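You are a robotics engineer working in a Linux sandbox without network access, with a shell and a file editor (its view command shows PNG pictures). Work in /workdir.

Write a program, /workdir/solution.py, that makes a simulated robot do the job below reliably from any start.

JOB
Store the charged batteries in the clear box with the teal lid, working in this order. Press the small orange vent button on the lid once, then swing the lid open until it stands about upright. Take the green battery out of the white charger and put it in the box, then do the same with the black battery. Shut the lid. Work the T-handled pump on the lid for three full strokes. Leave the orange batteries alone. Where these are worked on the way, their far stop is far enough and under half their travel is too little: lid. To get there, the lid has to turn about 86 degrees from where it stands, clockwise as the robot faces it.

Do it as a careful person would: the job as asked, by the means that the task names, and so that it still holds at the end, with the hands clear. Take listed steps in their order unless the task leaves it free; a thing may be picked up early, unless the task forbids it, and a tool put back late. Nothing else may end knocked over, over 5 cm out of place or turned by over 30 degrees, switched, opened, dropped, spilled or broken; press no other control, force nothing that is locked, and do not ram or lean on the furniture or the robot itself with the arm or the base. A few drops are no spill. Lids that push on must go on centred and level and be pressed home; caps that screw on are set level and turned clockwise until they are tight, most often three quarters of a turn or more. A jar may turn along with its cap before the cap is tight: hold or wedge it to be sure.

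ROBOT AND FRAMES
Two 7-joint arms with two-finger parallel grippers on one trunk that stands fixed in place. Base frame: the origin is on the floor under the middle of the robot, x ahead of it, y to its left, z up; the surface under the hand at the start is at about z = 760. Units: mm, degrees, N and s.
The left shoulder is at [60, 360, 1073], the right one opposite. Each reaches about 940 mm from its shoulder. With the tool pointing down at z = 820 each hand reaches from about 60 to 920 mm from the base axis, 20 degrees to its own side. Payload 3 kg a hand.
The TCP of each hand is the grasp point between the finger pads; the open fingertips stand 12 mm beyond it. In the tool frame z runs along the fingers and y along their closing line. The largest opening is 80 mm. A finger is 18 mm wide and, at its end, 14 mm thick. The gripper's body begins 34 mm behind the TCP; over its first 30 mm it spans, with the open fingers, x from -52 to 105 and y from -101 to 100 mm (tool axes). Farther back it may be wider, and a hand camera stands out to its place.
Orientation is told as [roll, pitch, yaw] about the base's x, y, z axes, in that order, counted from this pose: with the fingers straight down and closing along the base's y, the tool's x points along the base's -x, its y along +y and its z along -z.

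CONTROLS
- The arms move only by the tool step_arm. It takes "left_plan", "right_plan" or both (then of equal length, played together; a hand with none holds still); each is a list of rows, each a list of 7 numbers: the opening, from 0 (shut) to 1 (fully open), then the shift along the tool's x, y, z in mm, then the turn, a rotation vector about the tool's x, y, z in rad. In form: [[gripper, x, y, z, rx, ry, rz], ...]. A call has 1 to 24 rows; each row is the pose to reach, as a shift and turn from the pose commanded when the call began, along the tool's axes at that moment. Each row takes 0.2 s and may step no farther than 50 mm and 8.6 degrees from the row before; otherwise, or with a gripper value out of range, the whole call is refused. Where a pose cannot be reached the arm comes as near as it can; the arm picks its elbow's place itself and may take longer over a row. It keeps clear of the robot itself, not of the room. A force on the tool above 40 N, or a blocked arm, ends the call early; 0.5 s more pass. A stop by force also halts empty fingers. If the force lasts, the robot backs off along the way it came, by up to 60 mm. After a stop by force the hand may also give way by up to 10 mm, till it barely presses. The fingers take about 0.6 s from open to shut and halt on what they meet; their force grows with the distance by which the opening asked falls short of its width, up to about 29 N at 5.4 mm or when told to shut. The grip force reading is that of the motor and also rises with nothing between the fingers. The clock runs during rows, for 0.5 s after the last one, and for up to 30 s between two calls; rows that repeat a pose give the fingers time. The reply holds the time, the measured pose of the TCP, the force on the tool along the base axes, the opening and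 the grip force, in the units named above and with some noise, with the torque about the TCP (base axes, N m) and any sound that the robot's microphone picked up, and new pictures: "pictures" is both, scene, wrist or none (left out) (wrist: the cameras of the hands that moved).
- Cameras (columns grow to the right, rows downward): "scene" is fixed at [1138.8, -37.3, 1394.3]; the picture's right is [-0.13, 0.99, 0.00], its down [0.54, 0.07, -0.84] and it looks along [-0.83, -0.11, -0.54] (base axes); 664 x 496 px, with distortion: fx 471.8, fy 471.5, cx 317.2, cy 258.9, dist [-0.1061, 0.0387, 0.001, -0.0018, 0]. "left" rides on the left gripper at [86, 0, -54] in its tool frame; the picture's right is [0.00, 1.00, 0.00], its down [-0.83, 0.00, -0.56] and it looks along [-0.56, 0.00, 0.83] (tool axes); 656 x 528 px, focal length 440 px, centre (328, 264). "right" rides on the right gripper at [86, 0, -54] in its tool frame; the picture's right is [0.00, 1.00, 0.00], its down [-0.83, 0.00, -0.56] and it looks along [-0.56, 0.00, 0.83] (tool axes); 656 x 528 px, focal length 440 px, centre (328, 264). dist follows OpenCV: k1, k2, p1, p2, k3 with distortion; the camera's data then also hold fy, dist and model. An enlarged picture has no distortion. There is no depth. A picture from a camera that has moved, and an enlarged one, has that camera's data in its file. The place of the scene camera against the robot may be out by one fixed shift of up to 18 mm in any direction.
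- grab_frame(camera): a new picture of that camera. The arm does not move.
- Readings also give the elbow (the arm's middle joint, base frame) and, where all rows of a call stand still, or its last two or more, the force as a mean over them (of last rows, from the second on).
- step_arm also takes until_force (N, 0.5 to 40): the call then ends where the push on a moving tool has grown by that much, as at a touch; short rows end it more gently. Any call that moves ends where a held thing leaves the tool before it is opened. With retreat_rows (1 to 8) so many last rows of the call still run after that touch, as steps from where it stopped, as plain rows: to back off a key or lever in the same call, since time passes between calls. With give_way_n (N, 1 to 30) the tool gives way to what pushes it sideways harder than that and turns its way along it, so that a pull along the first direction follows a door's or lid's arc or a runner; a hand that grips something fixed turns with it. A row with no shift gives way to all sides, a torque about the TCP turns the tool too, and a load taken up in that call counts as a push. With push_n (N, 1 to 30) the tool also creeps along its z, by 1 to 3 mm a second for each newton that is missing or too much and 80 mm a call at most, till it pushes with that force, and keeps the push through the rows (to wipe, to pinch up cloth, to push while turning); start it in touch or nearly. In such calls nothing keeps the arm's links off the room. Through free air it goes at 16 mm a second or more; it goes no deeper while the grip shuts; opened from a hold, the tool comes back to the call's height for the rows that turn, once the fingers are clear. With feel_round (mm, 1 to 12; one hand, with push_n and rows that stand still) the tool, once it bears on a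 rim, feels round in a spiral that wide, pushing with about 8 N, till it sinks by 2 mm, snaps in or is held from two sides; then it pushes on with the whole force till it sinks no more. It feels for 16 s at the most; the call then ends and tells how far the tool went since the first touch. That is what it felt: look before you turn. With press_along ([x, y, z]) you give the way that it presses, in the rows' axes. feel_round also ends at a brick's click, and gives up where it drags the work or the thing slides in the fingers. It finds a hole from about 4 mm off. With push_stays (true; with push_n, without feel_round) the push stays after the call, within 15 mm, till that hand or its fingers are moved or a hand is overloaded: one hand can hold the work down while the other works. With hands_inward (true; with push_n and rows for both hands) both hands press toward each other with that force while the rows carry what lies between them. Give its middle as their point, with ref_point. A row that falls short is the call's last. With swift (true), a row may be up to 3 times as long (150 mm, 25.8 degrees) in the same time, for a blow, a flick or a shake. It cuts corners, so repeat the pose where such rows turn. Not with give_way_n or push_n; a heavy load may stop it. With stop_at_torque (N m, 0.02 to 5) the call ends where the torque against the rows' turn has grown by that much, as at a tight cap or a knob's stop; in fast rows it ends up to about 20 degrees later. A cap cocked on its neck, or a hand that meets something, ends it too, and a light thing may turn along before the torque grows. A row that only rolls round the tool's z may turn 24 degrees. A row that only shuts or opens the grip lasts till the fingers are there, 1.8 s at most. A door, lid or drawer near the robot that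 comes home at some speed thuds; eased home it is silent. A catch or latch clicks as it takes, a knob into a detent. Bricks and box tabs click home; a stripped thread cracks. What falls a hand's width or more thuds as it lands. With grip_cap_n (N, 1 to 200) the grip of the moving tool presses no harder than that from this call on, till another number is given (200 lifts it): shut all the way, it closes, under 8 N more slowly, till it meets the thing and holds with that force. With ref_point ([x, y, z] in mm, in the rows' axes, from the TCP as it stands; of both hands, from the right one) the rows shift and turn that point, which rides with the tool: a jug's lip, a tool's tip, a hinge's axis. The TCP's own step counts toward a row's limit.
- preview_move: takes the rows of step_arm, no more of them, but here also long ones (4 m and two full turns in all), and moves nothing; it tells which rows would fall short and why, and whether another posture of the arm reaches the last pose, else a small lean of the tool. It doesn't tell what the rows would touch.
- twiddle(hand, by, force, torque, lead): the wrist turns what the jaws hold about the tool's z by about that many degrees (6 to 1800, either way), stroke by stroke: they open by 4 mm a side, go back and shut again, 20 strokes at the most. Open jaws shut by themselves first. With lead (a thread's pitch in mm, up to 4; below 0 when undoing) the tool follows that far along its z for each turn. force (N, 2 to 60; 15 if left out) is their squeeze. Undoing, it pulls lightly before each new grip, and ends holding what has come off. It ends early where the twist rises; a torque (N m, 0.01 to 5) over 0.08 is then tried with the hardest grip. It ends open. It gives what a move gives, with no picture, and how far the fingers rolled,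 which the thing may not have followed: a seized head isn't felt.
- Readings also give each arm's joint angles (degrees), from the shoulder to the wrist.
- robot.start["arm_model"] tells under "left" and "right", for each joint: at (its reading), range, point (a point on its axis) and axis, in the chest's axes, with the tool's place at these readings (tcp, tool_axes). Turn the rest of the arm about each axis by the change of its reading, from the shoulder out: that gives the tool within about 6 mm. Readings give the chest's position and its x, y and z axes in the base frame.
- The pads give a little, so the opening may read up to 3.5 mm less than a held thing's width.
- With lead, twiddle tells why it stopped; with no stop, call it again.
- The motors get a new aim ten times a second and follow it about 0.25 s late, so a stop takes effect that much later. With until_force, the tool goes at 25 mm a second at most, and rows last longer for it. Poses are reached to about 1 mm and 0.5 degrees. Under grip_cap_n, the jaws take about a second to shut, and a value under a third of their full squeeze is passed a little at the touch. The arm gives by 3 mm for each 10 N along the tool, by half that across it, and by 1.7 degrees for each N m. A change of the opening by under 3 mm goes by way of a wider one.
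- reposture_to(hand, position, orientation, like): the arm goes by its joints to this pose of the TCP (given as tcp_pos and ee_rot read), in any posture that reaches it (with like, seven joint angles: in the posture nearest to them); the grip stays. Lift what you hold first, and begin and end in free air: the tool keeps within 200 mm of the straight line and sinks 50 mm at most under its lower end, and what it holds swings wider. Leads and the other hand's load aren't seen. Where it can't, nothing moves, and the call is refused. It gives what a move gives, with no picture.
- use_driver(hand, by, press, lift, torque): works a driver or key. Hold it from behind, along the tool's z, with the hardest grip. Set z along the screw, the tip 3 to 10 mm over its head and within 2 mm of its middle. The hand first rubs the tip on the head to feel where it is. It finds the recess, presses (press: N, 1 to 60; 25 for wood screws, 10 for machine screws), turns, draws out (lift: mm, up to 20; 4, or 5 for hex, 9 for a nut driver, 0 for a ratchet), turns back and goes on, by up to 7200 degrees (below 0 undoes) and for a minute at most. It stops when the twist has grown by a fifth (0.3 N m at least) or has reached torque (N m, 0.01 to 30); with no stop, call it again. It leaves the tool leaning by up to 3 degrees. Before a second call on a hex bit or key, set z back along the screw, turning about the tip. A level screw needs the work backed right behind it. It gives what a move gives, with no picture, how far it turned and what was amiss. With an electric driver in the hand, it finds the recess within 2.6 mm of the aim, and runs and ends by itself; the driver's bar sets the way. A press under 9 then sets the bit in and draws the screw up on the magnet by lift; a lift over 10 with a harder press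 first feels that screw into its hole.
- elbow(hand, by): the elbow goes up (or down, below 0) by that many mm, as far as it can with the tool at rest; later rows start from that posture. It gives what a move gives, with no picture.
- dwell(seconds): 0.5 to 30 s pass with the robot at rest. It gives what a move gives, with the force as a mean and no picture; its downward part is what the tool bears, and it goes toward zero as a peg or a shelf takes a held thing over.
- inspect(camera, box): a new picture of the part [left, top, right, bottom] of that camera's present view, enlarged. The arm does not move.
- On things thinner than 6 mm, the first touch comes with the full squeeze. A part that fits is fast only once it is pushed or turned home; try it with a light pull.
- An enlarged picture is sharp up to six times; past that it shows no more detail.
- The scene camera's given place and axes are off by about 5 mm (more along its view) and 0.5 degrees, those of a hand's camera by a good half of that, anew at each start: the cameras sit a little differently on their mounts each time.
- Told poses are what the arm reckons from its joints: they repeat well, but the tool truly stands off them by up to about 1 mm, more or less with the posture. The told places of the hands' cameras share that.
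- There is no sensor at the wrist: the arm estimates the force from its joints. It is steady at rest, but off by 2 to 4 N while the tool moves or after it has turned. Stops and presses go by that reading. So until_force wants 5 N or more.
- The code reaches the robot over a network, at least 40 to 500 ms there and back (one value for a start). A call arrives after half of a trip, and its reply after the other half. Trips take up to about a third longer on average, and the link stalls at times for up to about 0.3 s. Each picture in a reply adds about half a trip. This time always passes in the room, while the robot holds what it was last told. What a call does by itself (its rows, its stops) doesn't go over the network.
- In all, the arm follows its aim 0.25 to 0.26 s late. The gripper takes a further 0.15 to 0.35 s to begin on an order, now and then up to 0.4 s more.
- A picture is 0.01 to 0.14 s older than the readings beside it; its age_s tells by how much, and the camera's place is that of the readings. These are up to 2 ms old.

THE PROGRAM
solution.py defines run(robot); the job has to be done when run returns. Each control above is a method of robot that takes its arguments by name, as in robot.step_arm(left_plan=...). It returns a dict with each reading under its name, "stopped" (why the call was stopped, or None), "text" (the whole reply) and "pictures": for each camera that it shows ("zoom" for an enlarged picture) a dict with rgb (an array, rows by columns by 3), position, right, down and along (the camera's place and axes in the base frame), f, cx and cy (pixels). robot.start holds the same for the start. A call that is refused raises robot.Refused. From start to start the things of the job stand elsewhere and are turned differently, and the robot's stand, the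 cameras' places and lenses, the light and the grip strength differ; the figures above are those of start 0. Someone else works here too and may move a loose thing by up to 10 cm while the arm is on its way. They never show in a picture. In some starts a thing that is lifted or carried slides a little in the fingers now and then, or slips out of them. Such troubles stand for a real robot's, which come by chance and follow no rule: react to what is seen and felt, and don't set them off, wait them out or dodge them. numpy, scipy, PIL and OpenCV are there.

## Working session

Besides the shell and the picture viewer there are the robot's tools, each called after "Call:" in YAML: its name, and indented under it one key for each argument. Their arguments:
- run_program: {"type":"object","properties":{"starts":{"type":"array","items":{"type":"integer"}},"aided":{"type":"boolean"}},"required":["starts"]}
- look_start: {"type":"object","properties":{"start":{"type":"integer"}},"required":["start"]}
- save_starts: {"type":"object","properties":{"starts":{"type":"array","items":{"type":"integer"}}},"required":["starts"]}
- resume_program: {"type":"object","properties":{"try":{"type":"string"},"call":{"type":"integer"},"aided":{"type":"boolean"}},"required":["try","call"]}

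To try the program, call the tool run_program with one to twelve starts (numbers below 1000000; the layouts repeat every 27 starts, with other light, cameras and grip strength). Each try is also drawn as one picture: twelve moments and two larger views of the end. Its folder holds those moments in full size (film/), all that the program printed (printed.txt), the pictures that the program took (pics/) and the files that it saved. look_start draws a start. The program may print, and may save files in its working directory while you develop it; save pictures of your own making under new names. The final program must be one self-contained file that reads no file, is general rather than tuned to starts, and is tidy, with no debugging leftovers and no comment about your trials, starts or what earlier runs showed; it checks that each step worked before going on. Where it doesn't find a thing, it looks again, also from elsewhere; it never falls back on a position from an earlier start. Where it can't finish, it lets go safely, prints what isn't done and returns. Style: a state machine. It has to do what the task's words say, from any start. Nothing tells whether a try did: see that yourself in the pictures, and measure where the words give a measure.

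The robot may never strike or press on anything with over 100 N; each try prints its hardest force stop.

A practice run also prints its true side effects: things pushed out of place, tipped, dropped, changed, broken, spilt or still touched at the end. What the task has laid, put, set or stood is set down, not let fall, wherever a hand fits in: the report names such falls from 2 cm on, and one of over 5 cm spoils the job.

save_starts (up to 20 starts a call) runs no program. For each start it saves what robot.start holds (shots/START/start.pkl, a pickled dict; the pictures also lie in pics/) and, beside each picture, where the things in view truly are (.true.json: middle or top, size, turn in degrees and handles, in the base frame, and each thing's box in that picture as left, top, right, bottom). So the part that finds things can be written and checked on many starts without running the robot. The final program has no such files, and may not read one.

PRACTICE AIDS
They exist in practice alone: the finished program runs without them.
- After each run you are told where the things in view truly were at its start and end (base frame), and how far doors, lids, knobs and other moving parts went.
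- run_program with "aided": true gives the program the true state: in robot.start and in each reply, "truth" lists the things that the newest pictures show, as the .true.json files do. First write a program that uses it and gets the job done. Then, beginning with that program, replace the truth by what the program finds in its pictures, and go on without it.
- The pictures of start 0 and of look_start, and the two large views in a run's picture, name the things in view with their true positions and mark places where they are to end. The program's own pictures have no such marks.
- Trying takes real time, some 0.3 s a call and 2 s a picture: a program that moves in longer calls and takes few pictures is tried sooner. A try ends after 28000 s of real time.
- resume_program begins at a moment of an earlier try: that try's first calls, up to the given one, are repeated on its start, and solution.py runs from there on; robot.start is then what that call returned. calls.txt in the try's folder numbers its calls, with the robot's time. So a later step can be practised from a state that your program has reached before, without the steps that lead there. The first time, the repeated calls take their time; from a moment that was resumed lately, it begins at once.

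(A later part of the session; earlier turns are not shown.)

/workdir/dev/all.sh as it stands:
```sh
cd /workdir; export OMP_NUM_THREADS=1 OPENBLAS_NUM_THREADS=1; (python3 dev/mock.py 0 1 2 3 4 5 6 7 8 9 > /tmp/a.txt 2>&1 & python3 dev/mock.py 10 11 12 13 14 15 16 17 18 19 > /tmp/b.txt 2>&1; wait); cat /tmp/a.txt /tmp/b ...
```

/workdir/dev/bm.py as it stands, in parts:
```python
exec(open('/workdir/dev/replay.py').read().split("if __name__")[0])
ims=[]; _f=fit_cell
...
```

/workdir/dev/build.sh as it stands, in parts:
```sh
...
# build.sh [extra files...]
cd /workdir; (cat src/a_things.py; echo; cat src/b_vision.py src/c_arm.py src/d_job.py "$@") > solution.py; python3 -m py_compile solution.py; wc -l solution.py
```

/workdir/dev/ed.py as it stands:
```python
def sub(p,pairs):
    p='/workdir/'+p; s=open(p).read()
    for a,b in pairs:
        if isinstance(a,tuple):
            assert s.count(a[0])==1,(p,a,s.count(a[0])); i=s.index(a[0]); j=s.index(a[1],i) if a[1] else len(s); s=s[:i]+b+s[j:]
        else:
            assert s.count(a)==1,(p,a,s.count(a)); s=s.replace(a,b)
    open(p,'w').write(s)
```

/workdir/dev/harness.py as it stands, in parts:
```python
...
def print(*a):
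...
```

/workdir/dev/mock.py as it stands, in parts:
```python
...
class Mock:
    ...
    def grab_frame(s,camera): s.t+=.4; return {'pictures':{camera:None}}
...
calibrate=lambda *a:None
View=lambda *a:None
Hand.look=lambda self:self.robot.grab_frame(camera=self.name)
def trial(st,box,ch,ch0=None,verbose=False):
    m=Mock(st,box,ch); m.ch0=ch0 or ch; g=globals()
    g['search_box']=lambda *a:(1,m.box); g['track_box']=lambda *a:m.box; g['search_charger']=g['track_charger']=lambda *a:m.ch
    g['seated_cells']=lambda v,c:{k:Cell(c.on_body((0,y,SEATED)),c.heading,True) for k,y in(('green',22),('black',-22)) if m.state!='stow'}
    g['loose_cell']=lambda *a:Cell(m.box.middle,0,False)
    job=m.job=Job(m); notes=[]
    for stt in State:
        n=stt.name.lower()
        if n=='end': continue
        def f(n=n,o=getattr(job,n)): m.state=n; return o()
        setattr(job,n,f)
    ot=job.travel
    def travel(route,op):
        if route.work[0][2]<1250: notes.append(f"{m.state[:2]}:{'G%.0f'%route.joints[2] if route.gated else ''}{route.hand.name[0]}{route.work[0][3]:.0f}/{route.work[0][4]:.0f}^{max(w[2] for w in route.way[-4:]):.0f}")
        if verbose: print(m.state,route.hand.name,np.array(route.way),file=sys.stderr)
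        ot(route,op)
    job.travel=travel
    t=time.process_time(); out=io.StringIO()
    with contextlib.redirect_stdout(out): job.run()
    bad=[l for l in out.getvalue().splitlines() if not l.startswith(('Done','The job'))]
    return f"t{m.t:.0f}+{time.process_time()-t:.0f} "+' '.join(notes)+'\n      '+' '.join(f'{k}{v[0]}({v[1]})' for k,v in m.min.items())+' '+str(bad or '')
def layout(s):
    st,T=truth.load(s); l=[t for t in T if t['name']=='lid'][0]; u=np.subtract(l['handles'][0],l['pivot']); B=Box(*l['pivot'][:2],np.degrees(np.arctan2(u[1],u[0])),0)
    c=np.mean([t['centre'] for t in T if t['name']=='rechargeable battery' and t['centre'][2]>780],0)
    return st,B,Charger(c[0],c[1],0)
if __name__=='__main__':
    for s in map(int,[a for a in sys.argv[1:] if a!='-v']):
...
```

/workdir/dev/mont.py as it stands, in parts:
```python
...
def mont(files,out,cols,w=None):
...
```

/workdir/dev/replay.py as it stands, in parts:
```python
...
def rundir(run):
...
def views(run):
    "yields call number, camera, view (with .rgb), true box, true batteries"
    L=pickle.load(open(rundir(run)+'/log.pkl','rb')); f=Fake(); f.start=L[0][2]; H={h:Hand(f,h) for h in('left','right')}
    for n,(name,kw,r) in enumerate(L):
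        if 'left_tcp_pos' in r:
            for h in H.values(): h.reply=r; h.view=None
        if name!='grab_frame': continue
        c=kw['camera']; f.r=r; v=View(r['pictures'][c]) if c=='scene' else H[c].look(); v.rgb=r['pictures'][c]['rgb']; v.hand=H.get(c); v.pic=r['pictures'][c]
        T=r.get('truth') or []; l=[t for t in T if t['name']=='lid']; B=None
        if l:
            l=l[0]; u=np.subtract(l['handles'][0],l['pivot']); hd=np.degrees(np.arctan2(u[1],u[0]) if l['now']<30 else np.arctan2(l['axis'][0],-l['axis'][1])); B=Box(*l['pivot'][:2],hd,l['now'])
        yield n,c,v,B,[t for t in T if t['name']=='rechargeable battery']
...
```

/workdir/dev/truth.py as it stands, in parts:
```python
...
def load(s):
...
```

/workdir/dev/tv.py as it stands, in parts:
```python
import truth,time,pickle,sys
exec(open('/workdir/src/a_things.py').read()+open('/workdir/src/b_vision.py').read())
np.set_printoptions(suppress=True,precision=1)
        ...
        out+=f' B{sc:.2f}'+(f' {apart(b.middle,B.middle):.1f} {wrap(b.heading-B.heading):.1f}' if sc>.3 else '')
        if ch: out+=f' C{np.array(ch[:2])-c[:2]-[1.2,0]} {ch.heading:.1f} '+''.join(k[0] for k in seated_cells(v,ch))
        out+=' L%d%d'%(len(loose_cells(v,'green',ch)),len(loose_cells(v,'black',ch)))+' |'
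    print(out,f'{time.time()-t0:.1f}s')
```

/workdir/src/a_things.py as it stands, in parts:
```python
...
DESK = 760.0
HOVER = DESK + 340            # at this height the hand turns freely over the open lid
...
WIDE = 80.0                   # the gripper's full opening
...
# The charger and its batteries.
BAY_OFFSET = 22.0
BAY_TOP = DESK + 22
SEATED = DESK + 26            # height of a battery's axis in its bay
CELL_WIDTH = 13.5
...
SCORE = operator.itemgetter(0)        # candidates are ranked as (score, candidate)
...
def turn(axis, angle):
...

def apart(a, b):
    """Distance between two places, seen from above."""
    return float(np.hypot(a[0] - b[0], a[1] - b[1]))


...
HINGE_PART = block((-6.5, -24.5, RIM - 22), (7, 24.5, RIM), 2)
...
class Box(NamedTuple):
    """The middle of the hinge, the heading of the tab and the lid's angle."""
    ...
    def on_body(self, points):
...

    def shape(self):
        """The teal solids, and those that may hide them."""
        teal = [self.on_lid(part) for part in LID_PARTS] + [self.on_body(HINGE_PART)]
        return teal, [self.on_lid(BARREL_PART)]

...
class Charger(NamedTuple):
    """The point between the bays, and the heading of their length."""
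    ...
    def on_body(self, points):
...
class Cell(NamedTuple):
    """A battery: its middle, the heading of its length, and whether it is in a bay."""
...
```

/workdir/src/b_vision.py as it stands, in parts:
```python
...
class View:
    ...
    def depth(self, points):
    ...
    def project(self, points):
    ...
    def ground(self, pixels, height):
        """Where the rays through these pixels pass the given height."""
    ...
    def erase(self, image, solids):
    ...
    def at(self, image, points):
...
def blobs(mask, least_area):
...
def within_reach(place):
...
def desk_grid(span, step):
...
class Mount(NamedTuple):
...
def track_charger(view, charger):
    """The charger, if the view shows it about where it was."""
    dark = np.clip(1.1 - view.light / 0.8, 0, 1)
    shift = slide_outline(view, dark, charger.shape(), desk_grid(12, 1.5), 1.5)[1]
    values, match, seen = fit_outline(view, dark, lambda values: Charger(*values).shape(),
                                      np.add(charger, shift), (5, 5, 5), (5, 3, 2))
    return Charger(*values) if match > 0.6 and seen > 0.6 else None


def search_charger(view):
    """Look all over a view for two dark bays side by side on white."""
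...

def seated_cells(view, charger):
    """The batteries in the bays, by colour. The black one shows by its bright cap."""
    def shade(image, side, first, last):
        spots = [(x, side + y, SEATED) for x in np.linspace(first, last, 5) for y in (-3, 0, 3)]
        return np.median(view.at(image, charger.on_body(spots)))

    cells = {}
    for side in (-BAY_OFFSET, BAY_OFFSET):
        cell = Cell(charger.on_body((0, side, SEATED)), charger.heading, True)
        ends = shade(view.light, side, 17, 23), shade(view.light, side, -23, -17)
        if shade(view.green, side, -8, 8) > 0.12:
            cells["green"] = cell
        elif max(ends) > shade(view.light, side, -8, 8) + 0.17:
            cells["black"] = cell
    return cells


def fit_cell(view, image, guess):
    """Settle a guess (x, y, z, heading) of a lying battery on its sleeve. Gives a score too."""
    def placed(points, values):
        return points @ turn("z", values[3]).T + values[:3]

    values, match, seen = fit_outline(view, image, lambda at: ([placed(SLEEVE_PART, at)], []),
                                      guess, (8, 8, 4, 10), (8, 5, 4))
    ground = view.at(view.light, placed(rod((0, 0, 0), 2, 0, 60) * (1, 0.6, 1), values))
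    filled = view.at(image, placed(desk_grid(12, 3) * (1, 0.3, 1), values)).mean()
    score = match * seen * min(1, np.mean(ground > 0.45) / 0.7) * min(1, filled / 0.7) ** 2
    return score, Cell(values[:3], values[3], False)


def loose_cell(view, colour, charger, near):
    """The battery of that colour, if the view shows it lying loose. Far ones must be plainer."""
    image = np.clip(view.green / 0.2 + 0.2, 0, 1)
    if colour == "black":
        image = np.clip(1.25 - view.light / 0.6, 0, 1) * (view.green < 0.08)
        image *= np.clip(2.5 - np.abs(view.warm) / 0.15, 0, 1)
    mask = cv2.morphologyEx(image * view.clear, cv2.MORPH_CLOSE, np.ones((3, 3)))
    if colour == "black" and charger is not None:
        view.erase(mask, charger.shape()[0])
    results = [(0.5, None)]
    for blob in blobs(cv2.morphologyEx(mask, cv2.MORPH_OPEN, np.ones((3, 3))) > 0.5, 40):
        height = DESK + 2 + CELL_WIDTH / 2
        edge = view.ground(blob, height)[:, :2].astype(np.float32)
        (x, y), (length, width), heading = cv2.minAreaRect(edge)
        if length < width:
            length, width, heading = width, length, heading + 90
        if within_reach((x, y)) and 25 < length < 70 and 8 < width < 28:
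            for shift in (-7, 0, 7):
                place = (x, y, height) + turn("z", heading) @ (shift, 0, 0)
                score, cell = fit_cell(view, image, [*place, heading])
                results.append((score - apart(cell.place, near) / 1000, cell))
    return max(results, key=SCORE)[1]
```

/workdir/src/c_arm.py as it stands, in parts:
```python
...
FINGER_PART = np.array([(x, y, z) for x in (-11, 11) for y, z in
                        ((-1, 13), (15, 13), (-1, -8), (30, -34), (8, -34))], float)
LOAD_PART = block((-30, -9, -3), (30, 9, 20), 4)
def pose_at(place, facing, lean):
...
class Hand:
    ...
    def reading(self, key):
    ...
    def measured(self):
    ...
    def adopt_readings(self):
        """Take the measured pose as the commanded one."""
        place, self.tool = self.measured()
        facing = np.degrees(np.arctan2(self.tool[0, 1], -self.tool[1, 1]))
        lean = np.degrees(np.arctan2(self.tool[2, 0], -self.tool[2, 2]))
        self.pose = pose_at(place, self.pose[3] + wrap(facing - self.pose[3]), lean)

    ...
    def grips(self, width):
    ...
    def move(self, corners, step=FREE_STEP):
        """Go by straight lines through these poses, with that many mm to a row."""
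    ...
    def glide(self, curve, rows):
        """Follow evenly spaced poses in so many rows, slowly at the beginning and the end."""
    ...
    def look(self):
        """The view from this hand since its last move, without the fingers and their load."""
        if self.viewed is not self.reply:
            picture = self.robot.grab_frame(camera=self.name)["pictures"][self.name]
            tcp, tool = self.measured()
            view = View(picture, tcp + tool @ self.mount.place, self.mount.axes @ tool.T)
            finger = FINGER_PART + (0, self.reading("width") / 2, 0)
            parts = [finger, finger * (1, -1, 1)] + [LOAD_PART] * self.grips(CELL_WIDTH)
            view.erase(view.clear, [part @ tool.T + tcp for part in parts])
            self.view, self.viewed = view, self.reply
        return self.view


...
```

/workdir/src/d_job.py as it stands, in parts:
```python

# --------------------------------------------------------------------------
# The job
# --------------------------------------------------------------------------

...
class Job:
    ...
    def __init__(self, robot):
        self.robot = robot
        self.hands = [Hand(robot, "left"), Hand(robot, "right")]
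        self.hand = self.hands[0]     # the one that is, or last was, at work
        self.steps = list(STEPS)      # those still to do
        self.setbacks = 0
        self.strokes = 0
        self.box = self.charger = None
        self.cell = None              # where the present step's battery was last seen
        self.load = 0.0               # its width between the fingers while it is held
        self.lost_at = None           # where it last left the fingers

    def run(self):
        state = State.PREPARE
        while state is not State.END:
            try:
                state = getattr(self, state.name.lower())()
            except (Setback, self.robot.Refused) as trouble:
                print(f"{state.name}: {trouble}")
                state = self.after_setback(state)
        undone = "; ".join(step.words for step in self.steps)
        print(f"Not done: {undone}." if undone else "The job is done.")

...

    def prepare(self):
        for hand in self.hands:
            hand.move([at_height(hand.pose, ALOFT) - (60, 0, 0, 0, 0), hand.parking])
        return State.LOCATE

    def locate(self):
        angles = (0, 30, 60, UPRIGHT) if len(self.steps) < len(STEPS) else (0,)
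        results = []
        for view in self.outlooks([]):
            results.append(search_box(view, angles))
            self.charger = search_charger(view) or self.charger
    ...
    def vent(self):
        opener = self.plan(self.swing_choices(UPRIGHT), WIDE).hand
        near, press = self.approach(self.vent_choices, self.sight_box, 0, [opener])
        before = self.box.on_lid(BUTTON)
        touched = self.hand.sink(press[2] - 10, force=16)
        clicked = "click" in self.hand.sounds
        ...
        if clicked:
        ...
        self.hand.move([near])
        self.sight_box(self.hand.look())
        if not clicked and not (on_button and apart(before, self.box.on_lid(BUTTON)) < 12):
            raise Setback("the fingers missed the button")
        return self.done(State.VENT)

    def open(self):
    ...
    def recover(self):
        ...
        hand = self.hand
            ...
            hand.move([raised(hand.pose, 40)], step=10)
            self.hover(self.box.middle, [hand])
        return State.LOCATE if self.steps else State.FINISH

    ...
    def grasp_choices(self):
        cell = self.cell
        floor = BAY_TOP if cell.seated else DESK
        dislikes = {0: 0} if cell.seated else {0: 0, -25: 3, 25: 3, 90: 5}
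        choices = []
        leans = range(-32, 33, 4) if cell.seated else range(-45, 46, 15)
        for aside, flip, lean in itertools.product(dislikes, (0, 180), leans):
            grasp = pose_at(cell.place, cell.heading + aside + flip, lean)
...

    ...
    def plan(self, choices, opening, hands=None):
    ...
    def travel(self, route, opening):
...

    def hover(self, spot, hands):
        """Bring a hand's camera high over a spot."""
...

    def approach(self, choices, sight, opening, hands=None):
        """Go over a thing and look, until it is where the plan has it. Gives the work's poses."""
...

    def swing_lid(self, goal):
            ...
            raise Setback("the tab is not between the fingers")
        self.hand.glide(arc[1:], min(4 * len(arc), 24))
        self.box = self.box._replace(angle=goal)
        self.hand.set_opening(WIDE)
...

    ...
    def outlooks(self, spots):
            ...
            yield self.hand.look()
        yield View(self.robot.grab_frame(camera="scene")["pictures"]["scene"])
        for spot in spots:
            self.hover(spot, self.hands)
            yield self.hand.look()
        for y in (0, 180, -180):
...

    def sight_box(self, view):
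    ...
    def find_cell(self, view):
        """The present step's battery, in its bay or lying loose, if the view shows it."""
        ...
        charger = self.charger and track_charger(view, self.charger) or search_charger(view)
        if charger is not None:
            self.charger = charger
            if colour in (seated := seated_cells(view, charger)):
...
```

View /tmp/m.jpg

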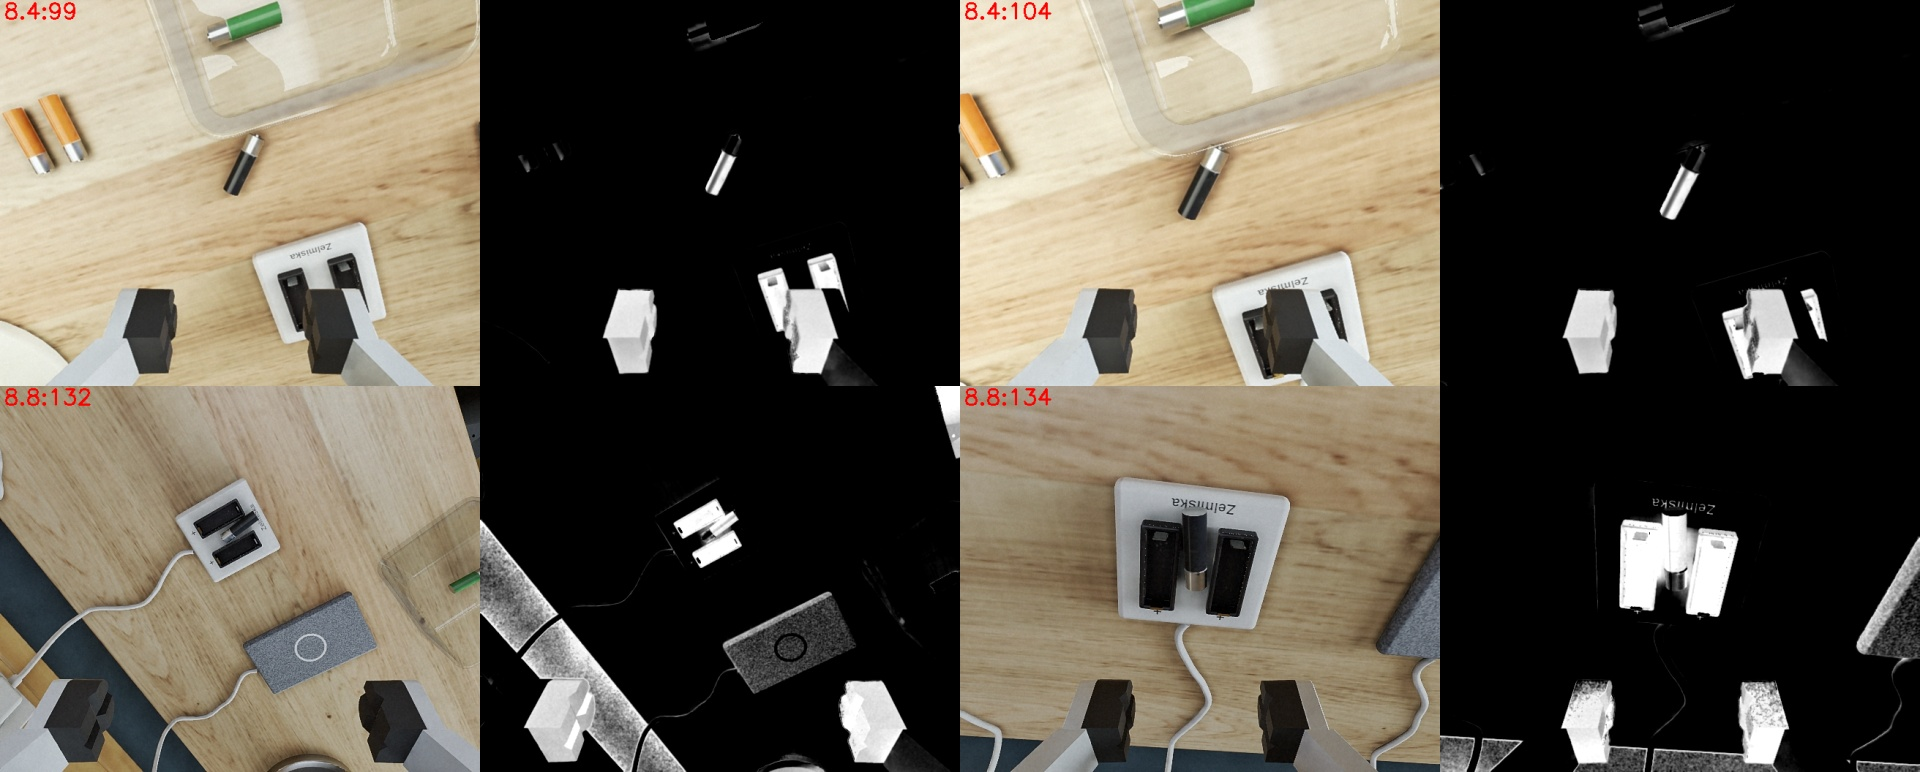

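```bash
cd /workdir && grep -c "left the tool" runs/008*/printed.txt; python3 - <<'E'
import sys; sys.path.insert(0,'dev')
from ed import sub
sub('src/a_things.py',[
("BAY_OFFSET = 22.0\n","PLATE_TOP = DESK + 14\nBAY_OFFSET = 22.0\n"),
("""    def shape(self):
        \"\"\"The black bays""","""    def bears(self, place):
        offset = (place - self.on_body((0, 0, 0))) @ turn("z", self.heading)
        return bool(np.abs(offset[:2]).max() < 45)

    def shape(self):
        \"\"\"The black bays"""),
])
sub('src/b_vision.py',[
("desk_grid(12, 1.5), 1.5)","desk_grid(21, 1.5), 1.5)"),
(("    cells = {}\n    for side in","def fit_cell("),"""    scores = {"green": [(0.12, None)], "black": [(0.17, None)]}
    for side in (-BAY_OFFSET, BAY_OFFSET):
        cell = Cell(charger.on_body((0, side, SEATED)), charger.heading, True)
        green = shade(view.green, side, -8, 8)
        cap = max(shade(view.light, side, 14, 23), shade(view.light, side, -23, -14))
        scores["green"].append((green, cell))
        scores["black"].append(((cap - shade(view.light, side, -8, 8)) * (green < 0.12), cell))
    return max(scores[colour], key=SCORE)[1]


"""),
('''def seated_cells(view, charger):
    """The batteries in the bays, by colour. The black one shows by its bright cap."""''','''def seated_cell(view, colour, charger):
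    """The battery of that colour, if it is in a bay. The black one shows by its bright cap."""'''),
("desk_grid(12, 3) * (1, 0.3, 1), values)).mean()","desk_grid(12, 3) * (1, 0.45, 1), values)).mean()"),
("min(1, filled / 0.7) ** 2","min(1, filled / 0.6) ** 2"),
(("    image = np.clip(view.green / 0.2 + 0.2, 0, 1)",""),"""    image = np.clip(view.green / 0.2 + 0.2, 0, 1)
    if colour == "black":
        image = np.clip(1.4 - view.light / 0.55, 0, 1) * (view.green < 0.08)
        image *= np.clip(2.5 - np.abs(view.warm) / 0.15, 0, 1)
    gloss = np.ones([int(np.clip(3 * view.focal[0] / (view.place[2] - DESK), 3, 9)) | 1] * 2)
    mask = cv2.morphologyEx(image * view.clear, cv2.MORPH_OPEN, np.ones((3, 3)))
    mask = cv2.morphologyEx(mask, cv2.MORPH_CLOSE, gloss)
    if colour == "black" and charger is not None:
        view.erase(mask, charger.shape()[0])
    results = [(0.5, None)]
    for blob in blobs(cv2.morphologyEx(mask, cv2.MORPH_OPEN, gloss) > 0.5, 40):
        perched = charger is not None and charger.bears(view.ground(blob, BAY_TOP).mean(0))
        height = (PLATE_TOP if perched else DESK) + 1 + CELL_WIDTH / 2
        edge = view.ground(blob, height)[:, :2].astype(np.float32)
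        (x, y), (length, width), heading = cv2.minAreaRect(edge)
        if length < width:
            length, width, heading = width, length, heading + 90
        if within_reach((x, y)) and 20 < length < 70 and 9 < width < 28:
            places = (x, y, height) + np.outer((0, -7, 7), turn("z", heading)[:, 0])
            fits = [fit_cell(view, image, [*place, heading]) for place in places]
            if perched:       # the dark bays break up its outline, so the patch has to do
                fits.append((0.7, Cell(places[0], heading, False)))
            results += [(score - apart(cell.place, near) / 1000, cell) for score, cell in fits]
    return max(results, key=SCORE)[1]
"""),
])
sub('src/c_arm.py',[
(("            tcp, tool = self.measured()\n            view = View","\n\n# ------"),"""            self.view, self.viewed = self.view_of(picture), self.reply
        return self.view

    def view_of(self, picture):
        \"\"\"A picture from this hand as it stands, without the fingers and their load.\"\"\"
        tcp, tool = self.measured()
        view = View(picture, tcp + tool @ self.mount.place, self.mount.axes @ tool.T)
        finger = FINGER_PART + (0, self.reading("width") / 2, 0)
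        parts = [finger, finger * (1, -1, 1)] + [LOAD_PART] * self.grips(CELL_WIDTH)
        view.erase(view.clear, [part @ tool.T + tcp for part in parts])
        return view
"""),
("since its last move, without the fingers and their load.","since its last move."),
])
sub('src/d_job.py',[
("""        self.box = self.charger = None
""","""        self.box = self.charger = None
        self.scene_error = np.zeros(3)
"""),
("""    def prepare(self):
        for hand in self.hands:
""","""    def prepare(self):
        \"\"\"Correct the scene camera's place by the hands' cameras, then clear its view.\"\"\"
        pictures = self.robot.start["pictures"]
        afar = search_charger(View(pictures["scene"]))
        near = [search_charger(hand.view_of(pictures[hand.name])) for hand in self.hands]
        near = [charger for charger in near if afar and charger and apart(afar, charger) < 40]
        if near:
            self.scene_error[:2] = np.subtract(afar, np.mean(near, axis=0))[:2]
        for hand in self.hands:
"""),
("""        yield View(self.robot.grab_frame(camera="scene")["pictures"]["scene"])
""","""        picture = self.robot.grab_frame(camera="scene")["pictures"]["scene"]
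        yield View(picture, picture["position"] - self.scene_error)
"""),
("            self.hover(self.box.middle, [hand])\n","            self.hover(self.box.middle)\n"),
("            self.hover(spot, self.hands)\n","            self.hover(spot)\n"),
(("    def hover(","    def approach("),'''    def hover(self, spot):
        """Bring a hand's camera high over a spot, by choice on the side away from the lid."""
        x, y = spot[0] - self.box.x, spot[1] - self.box.y
        choices = [((aside / 60) ** 2, [pose_at((*spot[:2], HOVER), bearing(x, y) + aside, 12)])
                   for aside in range(-180, 180, 30)]
        opening = 0 if self.load else WIDE
        self.travel(self.plan(choices, opening), opening)

'''),
("""        dislikes = {0: 0} if cell.seated else {0: 0, -25: 3, 25: 3, 90: 5}
        choices = []
        leans = range(-32, 33, 4) if cell.seated else range(-45, 46, 15)
""","""        dislikes, leans = {0: 0, -25: 3, 25: 3, 90: 5}, range(-45, 46, 15)
        if cell.seated:
            floor, dislikes, leans = BAY_TOP, {0: 0}, range(-32, 33, 4)
        elif self.charger.bears(cell.place):      # among the bays only its ends are free
            floor, dislikes = PLATE_TOP, {90: 0}
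        choices = []
"""),
("""        cell = self.cell
        floor = BAY_TOP if cell.seated else DESK
""","""        cell, floor = self.cell, DESK
"""),
(("        if charger is not None:\n            self.charger = charger","\n\ndef run("),"""        self.charger = charger or self.charger
        cell = charger and seated_cell(view, colour, charger)
        if cell is None and self.lost_at is not None and view is self.hand.view:
            return loose_cell(view, colour, self.charger, self.lost_at)
        return cell
"""),
])
sub('src/a_things.py',[("def apart(a, b):","def bearing(x, y):\n    return np.degrees(np.arctan2(y, x))\n\n\ndef apart(a, b):")])
sub('src/c_arm.py',[("""        facing = np.degrees(np.arctan2(self.tool[0, 1], -self.tool[1, 1]))
        lean = np.degrees(np.arctan2(self.tool[2, 0], -self.tool[2, 2]))
""","""        facing = bearing(-self.tool[1, 1], self.tool[0, 1])
        lean = bearing(-self.tool[2, 2], self.tool[2, 0])
""")])
sub('dev/mock.py',[("g['seated_cells']=lambda v,c:{","g['seated_cell']=lambda v,col,c:{"),("if m.state!='stow'}","if m.state!='stow'}.get(col)"),("View=lambda *a:None","View=lambda *a:None\nHand.view_of=View")])
sub('dev/tv.py',[("for k in seated_cells(v,ch))","for k in('black','green') if seated_cell(v,k,ch))"),("        out+=' L%d%d'%(len(loose_cells(v,'green',ch)),len(loose_cells(v,'black',ch)))+' |'","        out+=' |'")])
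E
cat > dev/lc.py <<'E'
"checks seated_cell / loose_cell against the truth in logged views"
exec(open('/workdir/dev/replay.py').read().split("if __name__")[0])
ims={k:[] for k in('FP','FN','TP','SFP','SFN','STP')}
def crop(v,p,txt):
    px=v.project(np.array(p,float)); h=45*v.focal[0]/v.depth(np.array(p,float)); k=60/h
    im=cv2.warpAffine(v.rgb[:,:,::-1].copy(),np.array([[k,0,60-k*px[0]],[0,k,60-k*px[1]]]),(120,120)); cv2.putText(im,txt,(1,10),0,.4,(0,0,255),1); return im
for run in sys.argv[1:]:
    ch=None; P={}
    for n,c,v,B,bats in views(run):
        if not P:
            s=sorted([t['centre'] for t in pickle.load(open(rundir(run)+'/log.pkl','rb'))[0][2]['truth'] if t['name']=='rechargeable battery' and t['centre'][2]>780],key=lambda p:p[1]); P={'black':s[0],'green':s[-1]}; O=np.mean([s[0],s[-1]],0)+(-200,-165,0)
        pts=[t['centre'] for t in bats if apart(t['centre'],O)>20]
        now=(ch and track_charger(v,ch)) or search_charger(v); ch=now if now and(c!='scene' or not ch) else ch
        txt=f'{run}.{n}{c[0]}'
        if now:
            st=[p for p in pts if 783<p[2]<790]; F=[(k,seated_cell(v,k,now)) for k in P]; F=[(k,x) for k,x in F if x]; tol=12 if c!='scene' else 28
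            for k,x in F: ims['STP' if min([apart(x.place,p) for p in st]+[99])<tol and apart(x.place,P[k])<tol else 'SFP'].append(crop(v,x.place,txt+' S'+k[0]))
            for p in st:
                if min([apart(x.place,p) for k,x in F]+[99])>tol: ims['SFN'].append(crop(v,p,txt+' SFN'))
        if c=='scene' or (B and B.angle<45): continue
        F=[(k,loose_cell(v,k,ch,v.hand.measured()[0])) for k in P]; F=[(k,x) for k,x in F if x]
        for k,x in F:
            d=min([apart(x.place,p) for p in pts+[P['green']]]+[999]); ims['TP' if d<20 else 'FP'].append(crop(v,x.place,f'{txt} {k[0]} {d:.0f}'))
        for p in pts:
            if p[2]<783 and v.at(v.clear,np.array([p],float))[0]>.9 and min([apart(x.place,p) for k,x in F]+[999])>14: ims['FN'].append(crop(v,p,txt+' FN'))
print({k:len(x) for k,x in ims.items()})
mont(ims['FP'][:32]+ims['FN'][:32]+ims['SFP'][:16]+ims['SFN'][:16],'/tmp/m.jpg',16,120)
E
python3 dev/lc.py 6 7.1 7.6 7.11 8.3 8.4 8.6 8.8 8.12 8.16
```

```text
runs/008_start12/printed.txt:0
runs/008_start16/printed.txt:1
runs/008_start3/printed.txt:0
runs/008_start4/printed.txt:0
runs/008_start6/printed.txt:0
runs/008_start8/printed.txt:0
{'FP': 8, 'FN': 30, 'TP': 129, 'SFP': 3, 'SFN': 6, 'STP': 141}
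```

View /tmp/m.jpg

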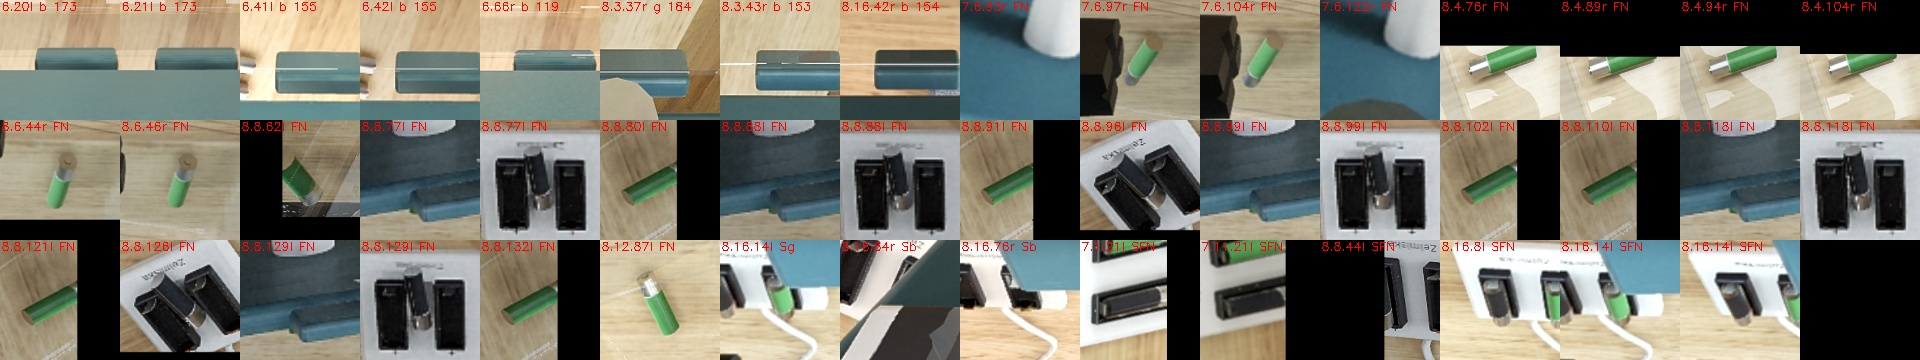

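```bash
cd /workdir && python3 - <<'E'
import sys; sys.path.insert(0,'dev')
from ed import sub
sub('src/b_vision.py',[
("def loose_cell(view, colour, charger, near):","def loose_cell(view, colour, box, charger, near):"),
("""    if colour == "black" and charger is not None:
        view.erase(mask, charger.shape()[0])
""","""    view.erase(mask, [box.on_body(HINGE_PART)] + charger.shape()[0] * (colour == "black"))
"""),
("perched = charger is not None and charger.bears","perched = charger.bears"),
("""    return Charger(*values) if match > 0.6 and seen > 0.6 else None
""","""    steep = apart(view.place, values) < 1.8 * (view.place[2] - DESK)
    return Charger(*values) if steep and match > 0.6 and seen > 0.6 else None
"""),
])
sub('src/d_job.py',[
("loose_cell(view, colour, self.charger, self.lost_at)","loose_cell(view, colour, self.box, self.charger, self.lost_at)"),
("""        self.sight_box(self.hand.look())
        cell = self.find_cell(self.hand.look())
""","""        view = self.hand.look()
        self.sight_box(view)
        cell = loose_cell(view, self.steps[0].colour, self.box, self.charger, self.lost_at)
"""),
])
sub('dev/lc.py',[("loose_cell(v,k,ch,","loose_cell(v,k,B or Box(0,0,0,0),ch or Charger(0,0,0),")])
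E
python3 dev/lc.py 6 7.1 7.6 7.11 8.3 8.4 8.6 8.8 8.12 8.16; bash dev/pr.sh 8.16 | sed 's/| T lid[^|]*//g' | cut -c1-500 | sed -n 4,18p; grep -B6 "left the tool" runs/008_start16/printed.txt | cut -c1-200; python3 dev/ev.py 8.3 8.4 8.6 8.8 8.12 8.16 | tr '|' '\n' | grep -E "m0\.[0-6]|FALSE" | tr '\n' '|'
```

```text
{'FP': 0, 'FN': 30, 'TP': 129, 'SFP': 1, 'SFN': 4, 'STP': 134}
LOCATE: | T battery [790.0, -8.0, 786.0] -90.0 0 | T battery [790.0, -52.0, 786.0] -90.0 0 | locate (([627.1, 101.5, 184.5, 0. ]), ([796.7, -32.5, 0.1]))
VENT: >left [450.7 87.5 965. 184.5 -10. ] top 1270 >left [506.1 46.7 975. 184.5 -18. ] top 1270 | T battery [590.0, -180.0, 767.0] -90.0 0 | T battery [590.0, -210.0, 767.0] -90.0 0 | T charger [790.0, -30.0, 772.0] -90.0 0 | box [625.5 102.7 184.5 0. ] #10 z876.7 w0.0 heard: click touch; | Done: press the vent button. | box [625.3 102.7 184.5 0. ]
OPEN: >left [448.8 89. 965. 184.5 -20. ] top 975 | box [625.5 102.6 184.6 0. ] | box [627.2 102.2 184.5 89.3] | Done: open the lid.
SEEK: | find_cell ((([793.4, -10.2, 786. ]), (-0.2), seated=True), ([793.3, -32.2, -0.2]))
FETCH: >right [793.4 -10.2 893. 179.8 -24. ] top 1270 | find_cell ((([790.7, -8.8, 786. ]), (0.2), seated=True), ([790.8, -30.8, 0.2])) #30 z796.5 w20.1 touch;
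STOW: >right [523.6 79.9 953. 184.5 -10. ] top 1100 | T battery [521.0, 80.0, 942.0] -86.0 14 | T battery [790.0, -53.0, 786.0] -90.0 0 | T charger [790.0, -31.0, 772.0] -90.0 0 | box [625.1 102.4 184.4 89.9] | T battery [518.0, 80.0, 771.0] -86.0 0 | box [625.3 102.9 184.4 90.1] | find_cell ((([511.4, 80.5, 769. ]), (4.3), seated=False), ([790.8, -30.8, 0.2])) | Done: put the green battery in the box.
SEEK: | find_cell (None, ([790.8, -30.8, 0.2])) | find_cell ((([778.4, -13.2, 786. ]), (0.1), seated=True), ([778.4, -35.2, 0.1]))
FETCH: >right [778.4 -13.2 893. 360.1 16. ] top 1100 | find_cell ((([790.2, -54. , 786. ]), (0.3), seated=True), ([790. , -32. , 0.4])) >right [790.2 -54. 893. 360.4 24. ] top 953 | find_cell ((([790.2, -53.8, 786. ]), (0.1), seated=True), ([790.2, -31.8, 0.1])) #51 z796.5 w20.1 touch;
STOW: >right [519.5 108.8 953. 184.4 -10. ] top 1100 | T battery [525.0, 109.0, 944.0] 95.0 34 | T charger [789.0, -31.0, 772.0] -90.0 0 | box [626.3 102.4 184.6 89. ] #60 z842.9 w0.0 stopped in row 3 (right hand): the held thing left the tool; the commanded pose is now the; | STOW: the battery did not get down into the box
RECOVER: >right [ 543.6 95.8 1040. 210. 15. ] top 1040
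LOCATE: | T battery [580.0, 114.0, 771.0] 95.0 0 | locate (([625.5, 104.4, 183.8, 89.4]), ([789.1, -29.2, -0.2]))
SEEK: | find_cell ((([584.1, 116.5, 768.8]), (4.2), seated=False), ([789.1, -29.3, -0.1])) | Done: put the black battery in the box.
SHUT: >right [ 622.5 104.2 1091. 183.8 -0.1] top 1270 | box [624.9 102.2 184.8 89.8] #73 z852.4 w50.2 heard: thud; | box [625.8 103.2 185. 0. ] | Done: shut the lid.
PUMP: >right [ 553.1 96.8 1015. 275. 0. ] top 1015 | box [625.2 101.9 184.9 0. ] #83 z974.3 w14.4 heard: thud; #85 z974.0 w14.4 heard: thud; | TOP [('lid', 0.2), ('pump handle', 39.1)] #87 z974.5 w14.4 heard: thud; | T battery [580.0, 115.0, 771.0] 96.0 0 | box [625.6 102. 184.9 0. ] | Done: work the pump for three strokes.
FINISH: | The job is done.
      T lid [625.0, 102.0] -175.4 89.8
      T battery [525.0, 109.0, 944.0] 95.0 34
      T charger [789.0, -31.0, 772.0] -90.0 0
    sight_box 0.0s [626.3 102.4 184.6  89. ]
  #58 t142.0 r n2 [520.4, 108.3, 953.5] [0.2, -9.9, 4.2] F [3.8, -3.8, 4.3] w 12.2 43.4 [4, 32, 48, 105, -40, 50, 67]
  #59 t144.2 r n7 [519.9, 108.3, 888.8] [0.2, -9.9, 4.2] F [5.0, -2.2, 4.2] w 12.2 43.6 [8, 37, 42, 106, -45, 45, 71]
  #60 t147.1 r n4 until_force=8.0 [520.0, 108.1, 842.9] [0.2, -10.0, 4.2] F [0.1, -1.3, 0.9] w 0.0 31.6 [10, 42, 39, 105, -50, 41, 74] stopped in row 3 (right hand): the held thing left the tool; the 
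8.3 3s a-0 m0.06 s1.0 e7.6 S0.00 e0 | 53r a89 m0.64 s0.2 e2.5 S0.00 e0 | 73r a89 m0.45 s0.3 e1.4 S0.28 e43 | 92r a89 m0.85 s0.9 e0.9 FALSE0.52/0.3/86 S0.67 e1 | 97r a89 m0.83 s0.9 e1.1 FALSE0.42/0.3/91 S0.65 e1 | 35r a89 m0.64 s0.4 e4.0 S0.38 e3 | 42s a89 m0.43 s1.0 e13.0 S0.30 e184 | 39s a89 m0.44 s1.0 e12.3 S0.44 e16 | 60s a89 m0.38 s1.0 e11.0 S0.00 e0 | 74s a89 m0.44 s1.0 e12.1 S0.37 e16 | 86s a89 m0.46 s1.0 e12.0 S0.19 e12 | 96l a89 m0.58 s0.4 e0.7 S0.25 e1 | 97s a89 m0.39 s1.0 e13.4 S0.22 e96 | 107l a89 m1.00 s0.7 e1.0 FALSE0.83/0.7/15 S1.00 e2 | 108s a89 m0.52 s1.0 e11.5 S0.46 e14 | 116s a89 m0.46 s1.0 e12.1 S0.18 e12 | 126l a89 m0.59 s0.3 e0.6 S0.13 e20 | 127s a89 m0.39 s1.0 e12.9 S0.31 e176 | 38l a88 m0.95 s0.9 e2.0 FALSE0.41/0.9/8 S0.94 e2 | 58s a88 m0.65 s1.0 e23.8 S0.62 e25 |8.16 3s a-0 m0.53 s1.0 e12.0 S0.48 e13 | 43s a90 m0.25 s1.0 e11.8 S0.04 e225 | 65s a90 m0.25 s1.0 e11.6 S0.00 e0 |
```

```bash
cd /workdir && python3 - <<'E'
import sys; sys.path.insert(0,'dev')
from ed import sub
sub('src/d_job.py',[
("        self.hand.glide(arc[1:], min(4 * len(arc), 24))\n","        self.hand.glide(arc[1:-1], min(3 * len(arc), 24))\n        self.hand.glide(arc[-1:], 12)\n")])
E
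timeout 200 python3 dev/mock.py 2 16 | cut -c1-250; python3 dev/mkdrop.py 4:g:0.3 4:b:0.4 8:g:0.5 8:b:0.1 12:g:0.2 12:b:0.3 2:g:0.6 2:b:0.5 7:g:0.4 7:b:0.7 14:g:0.2 14:b:0.6 16:g:0.5 16:b:0.3 5:g:0.45 5:b:0.55 15:g:0.25 15:b:0.2; bash dev/build.sh dev/harness.py dev/drops.py
```

```text
1348 solution.py
Traceback (most recent call last):
  File "/workdir/dev/mock.py", line 81, in <module>
    st,B,C=layout(s); print(s,round(B.heading),trial(st,B,C,verbose='-v' in sys.argv),flush=True)
                                               ~~~~~^^^^^^^^^^^^^^^^^^^^^^^^^^^^^^^^^
  File "/workdir/dev/mock.py", line 72, in trial
    with contextlib.redirect_stdout(out): job.run()
                                          ~~~~~~~^^
  File "<string>", line 935, in run
  File "/workdir/dev/mock.py", line 63, in f
    def f(n=n,o=getattr(job,n)): m.state=n; return o()
                                                   ~^^
  File "<string>", line 987, in locate
  File "<string>", line 1250, in outlooks
TypeError: 'NoneType' object is not subscriptable
```

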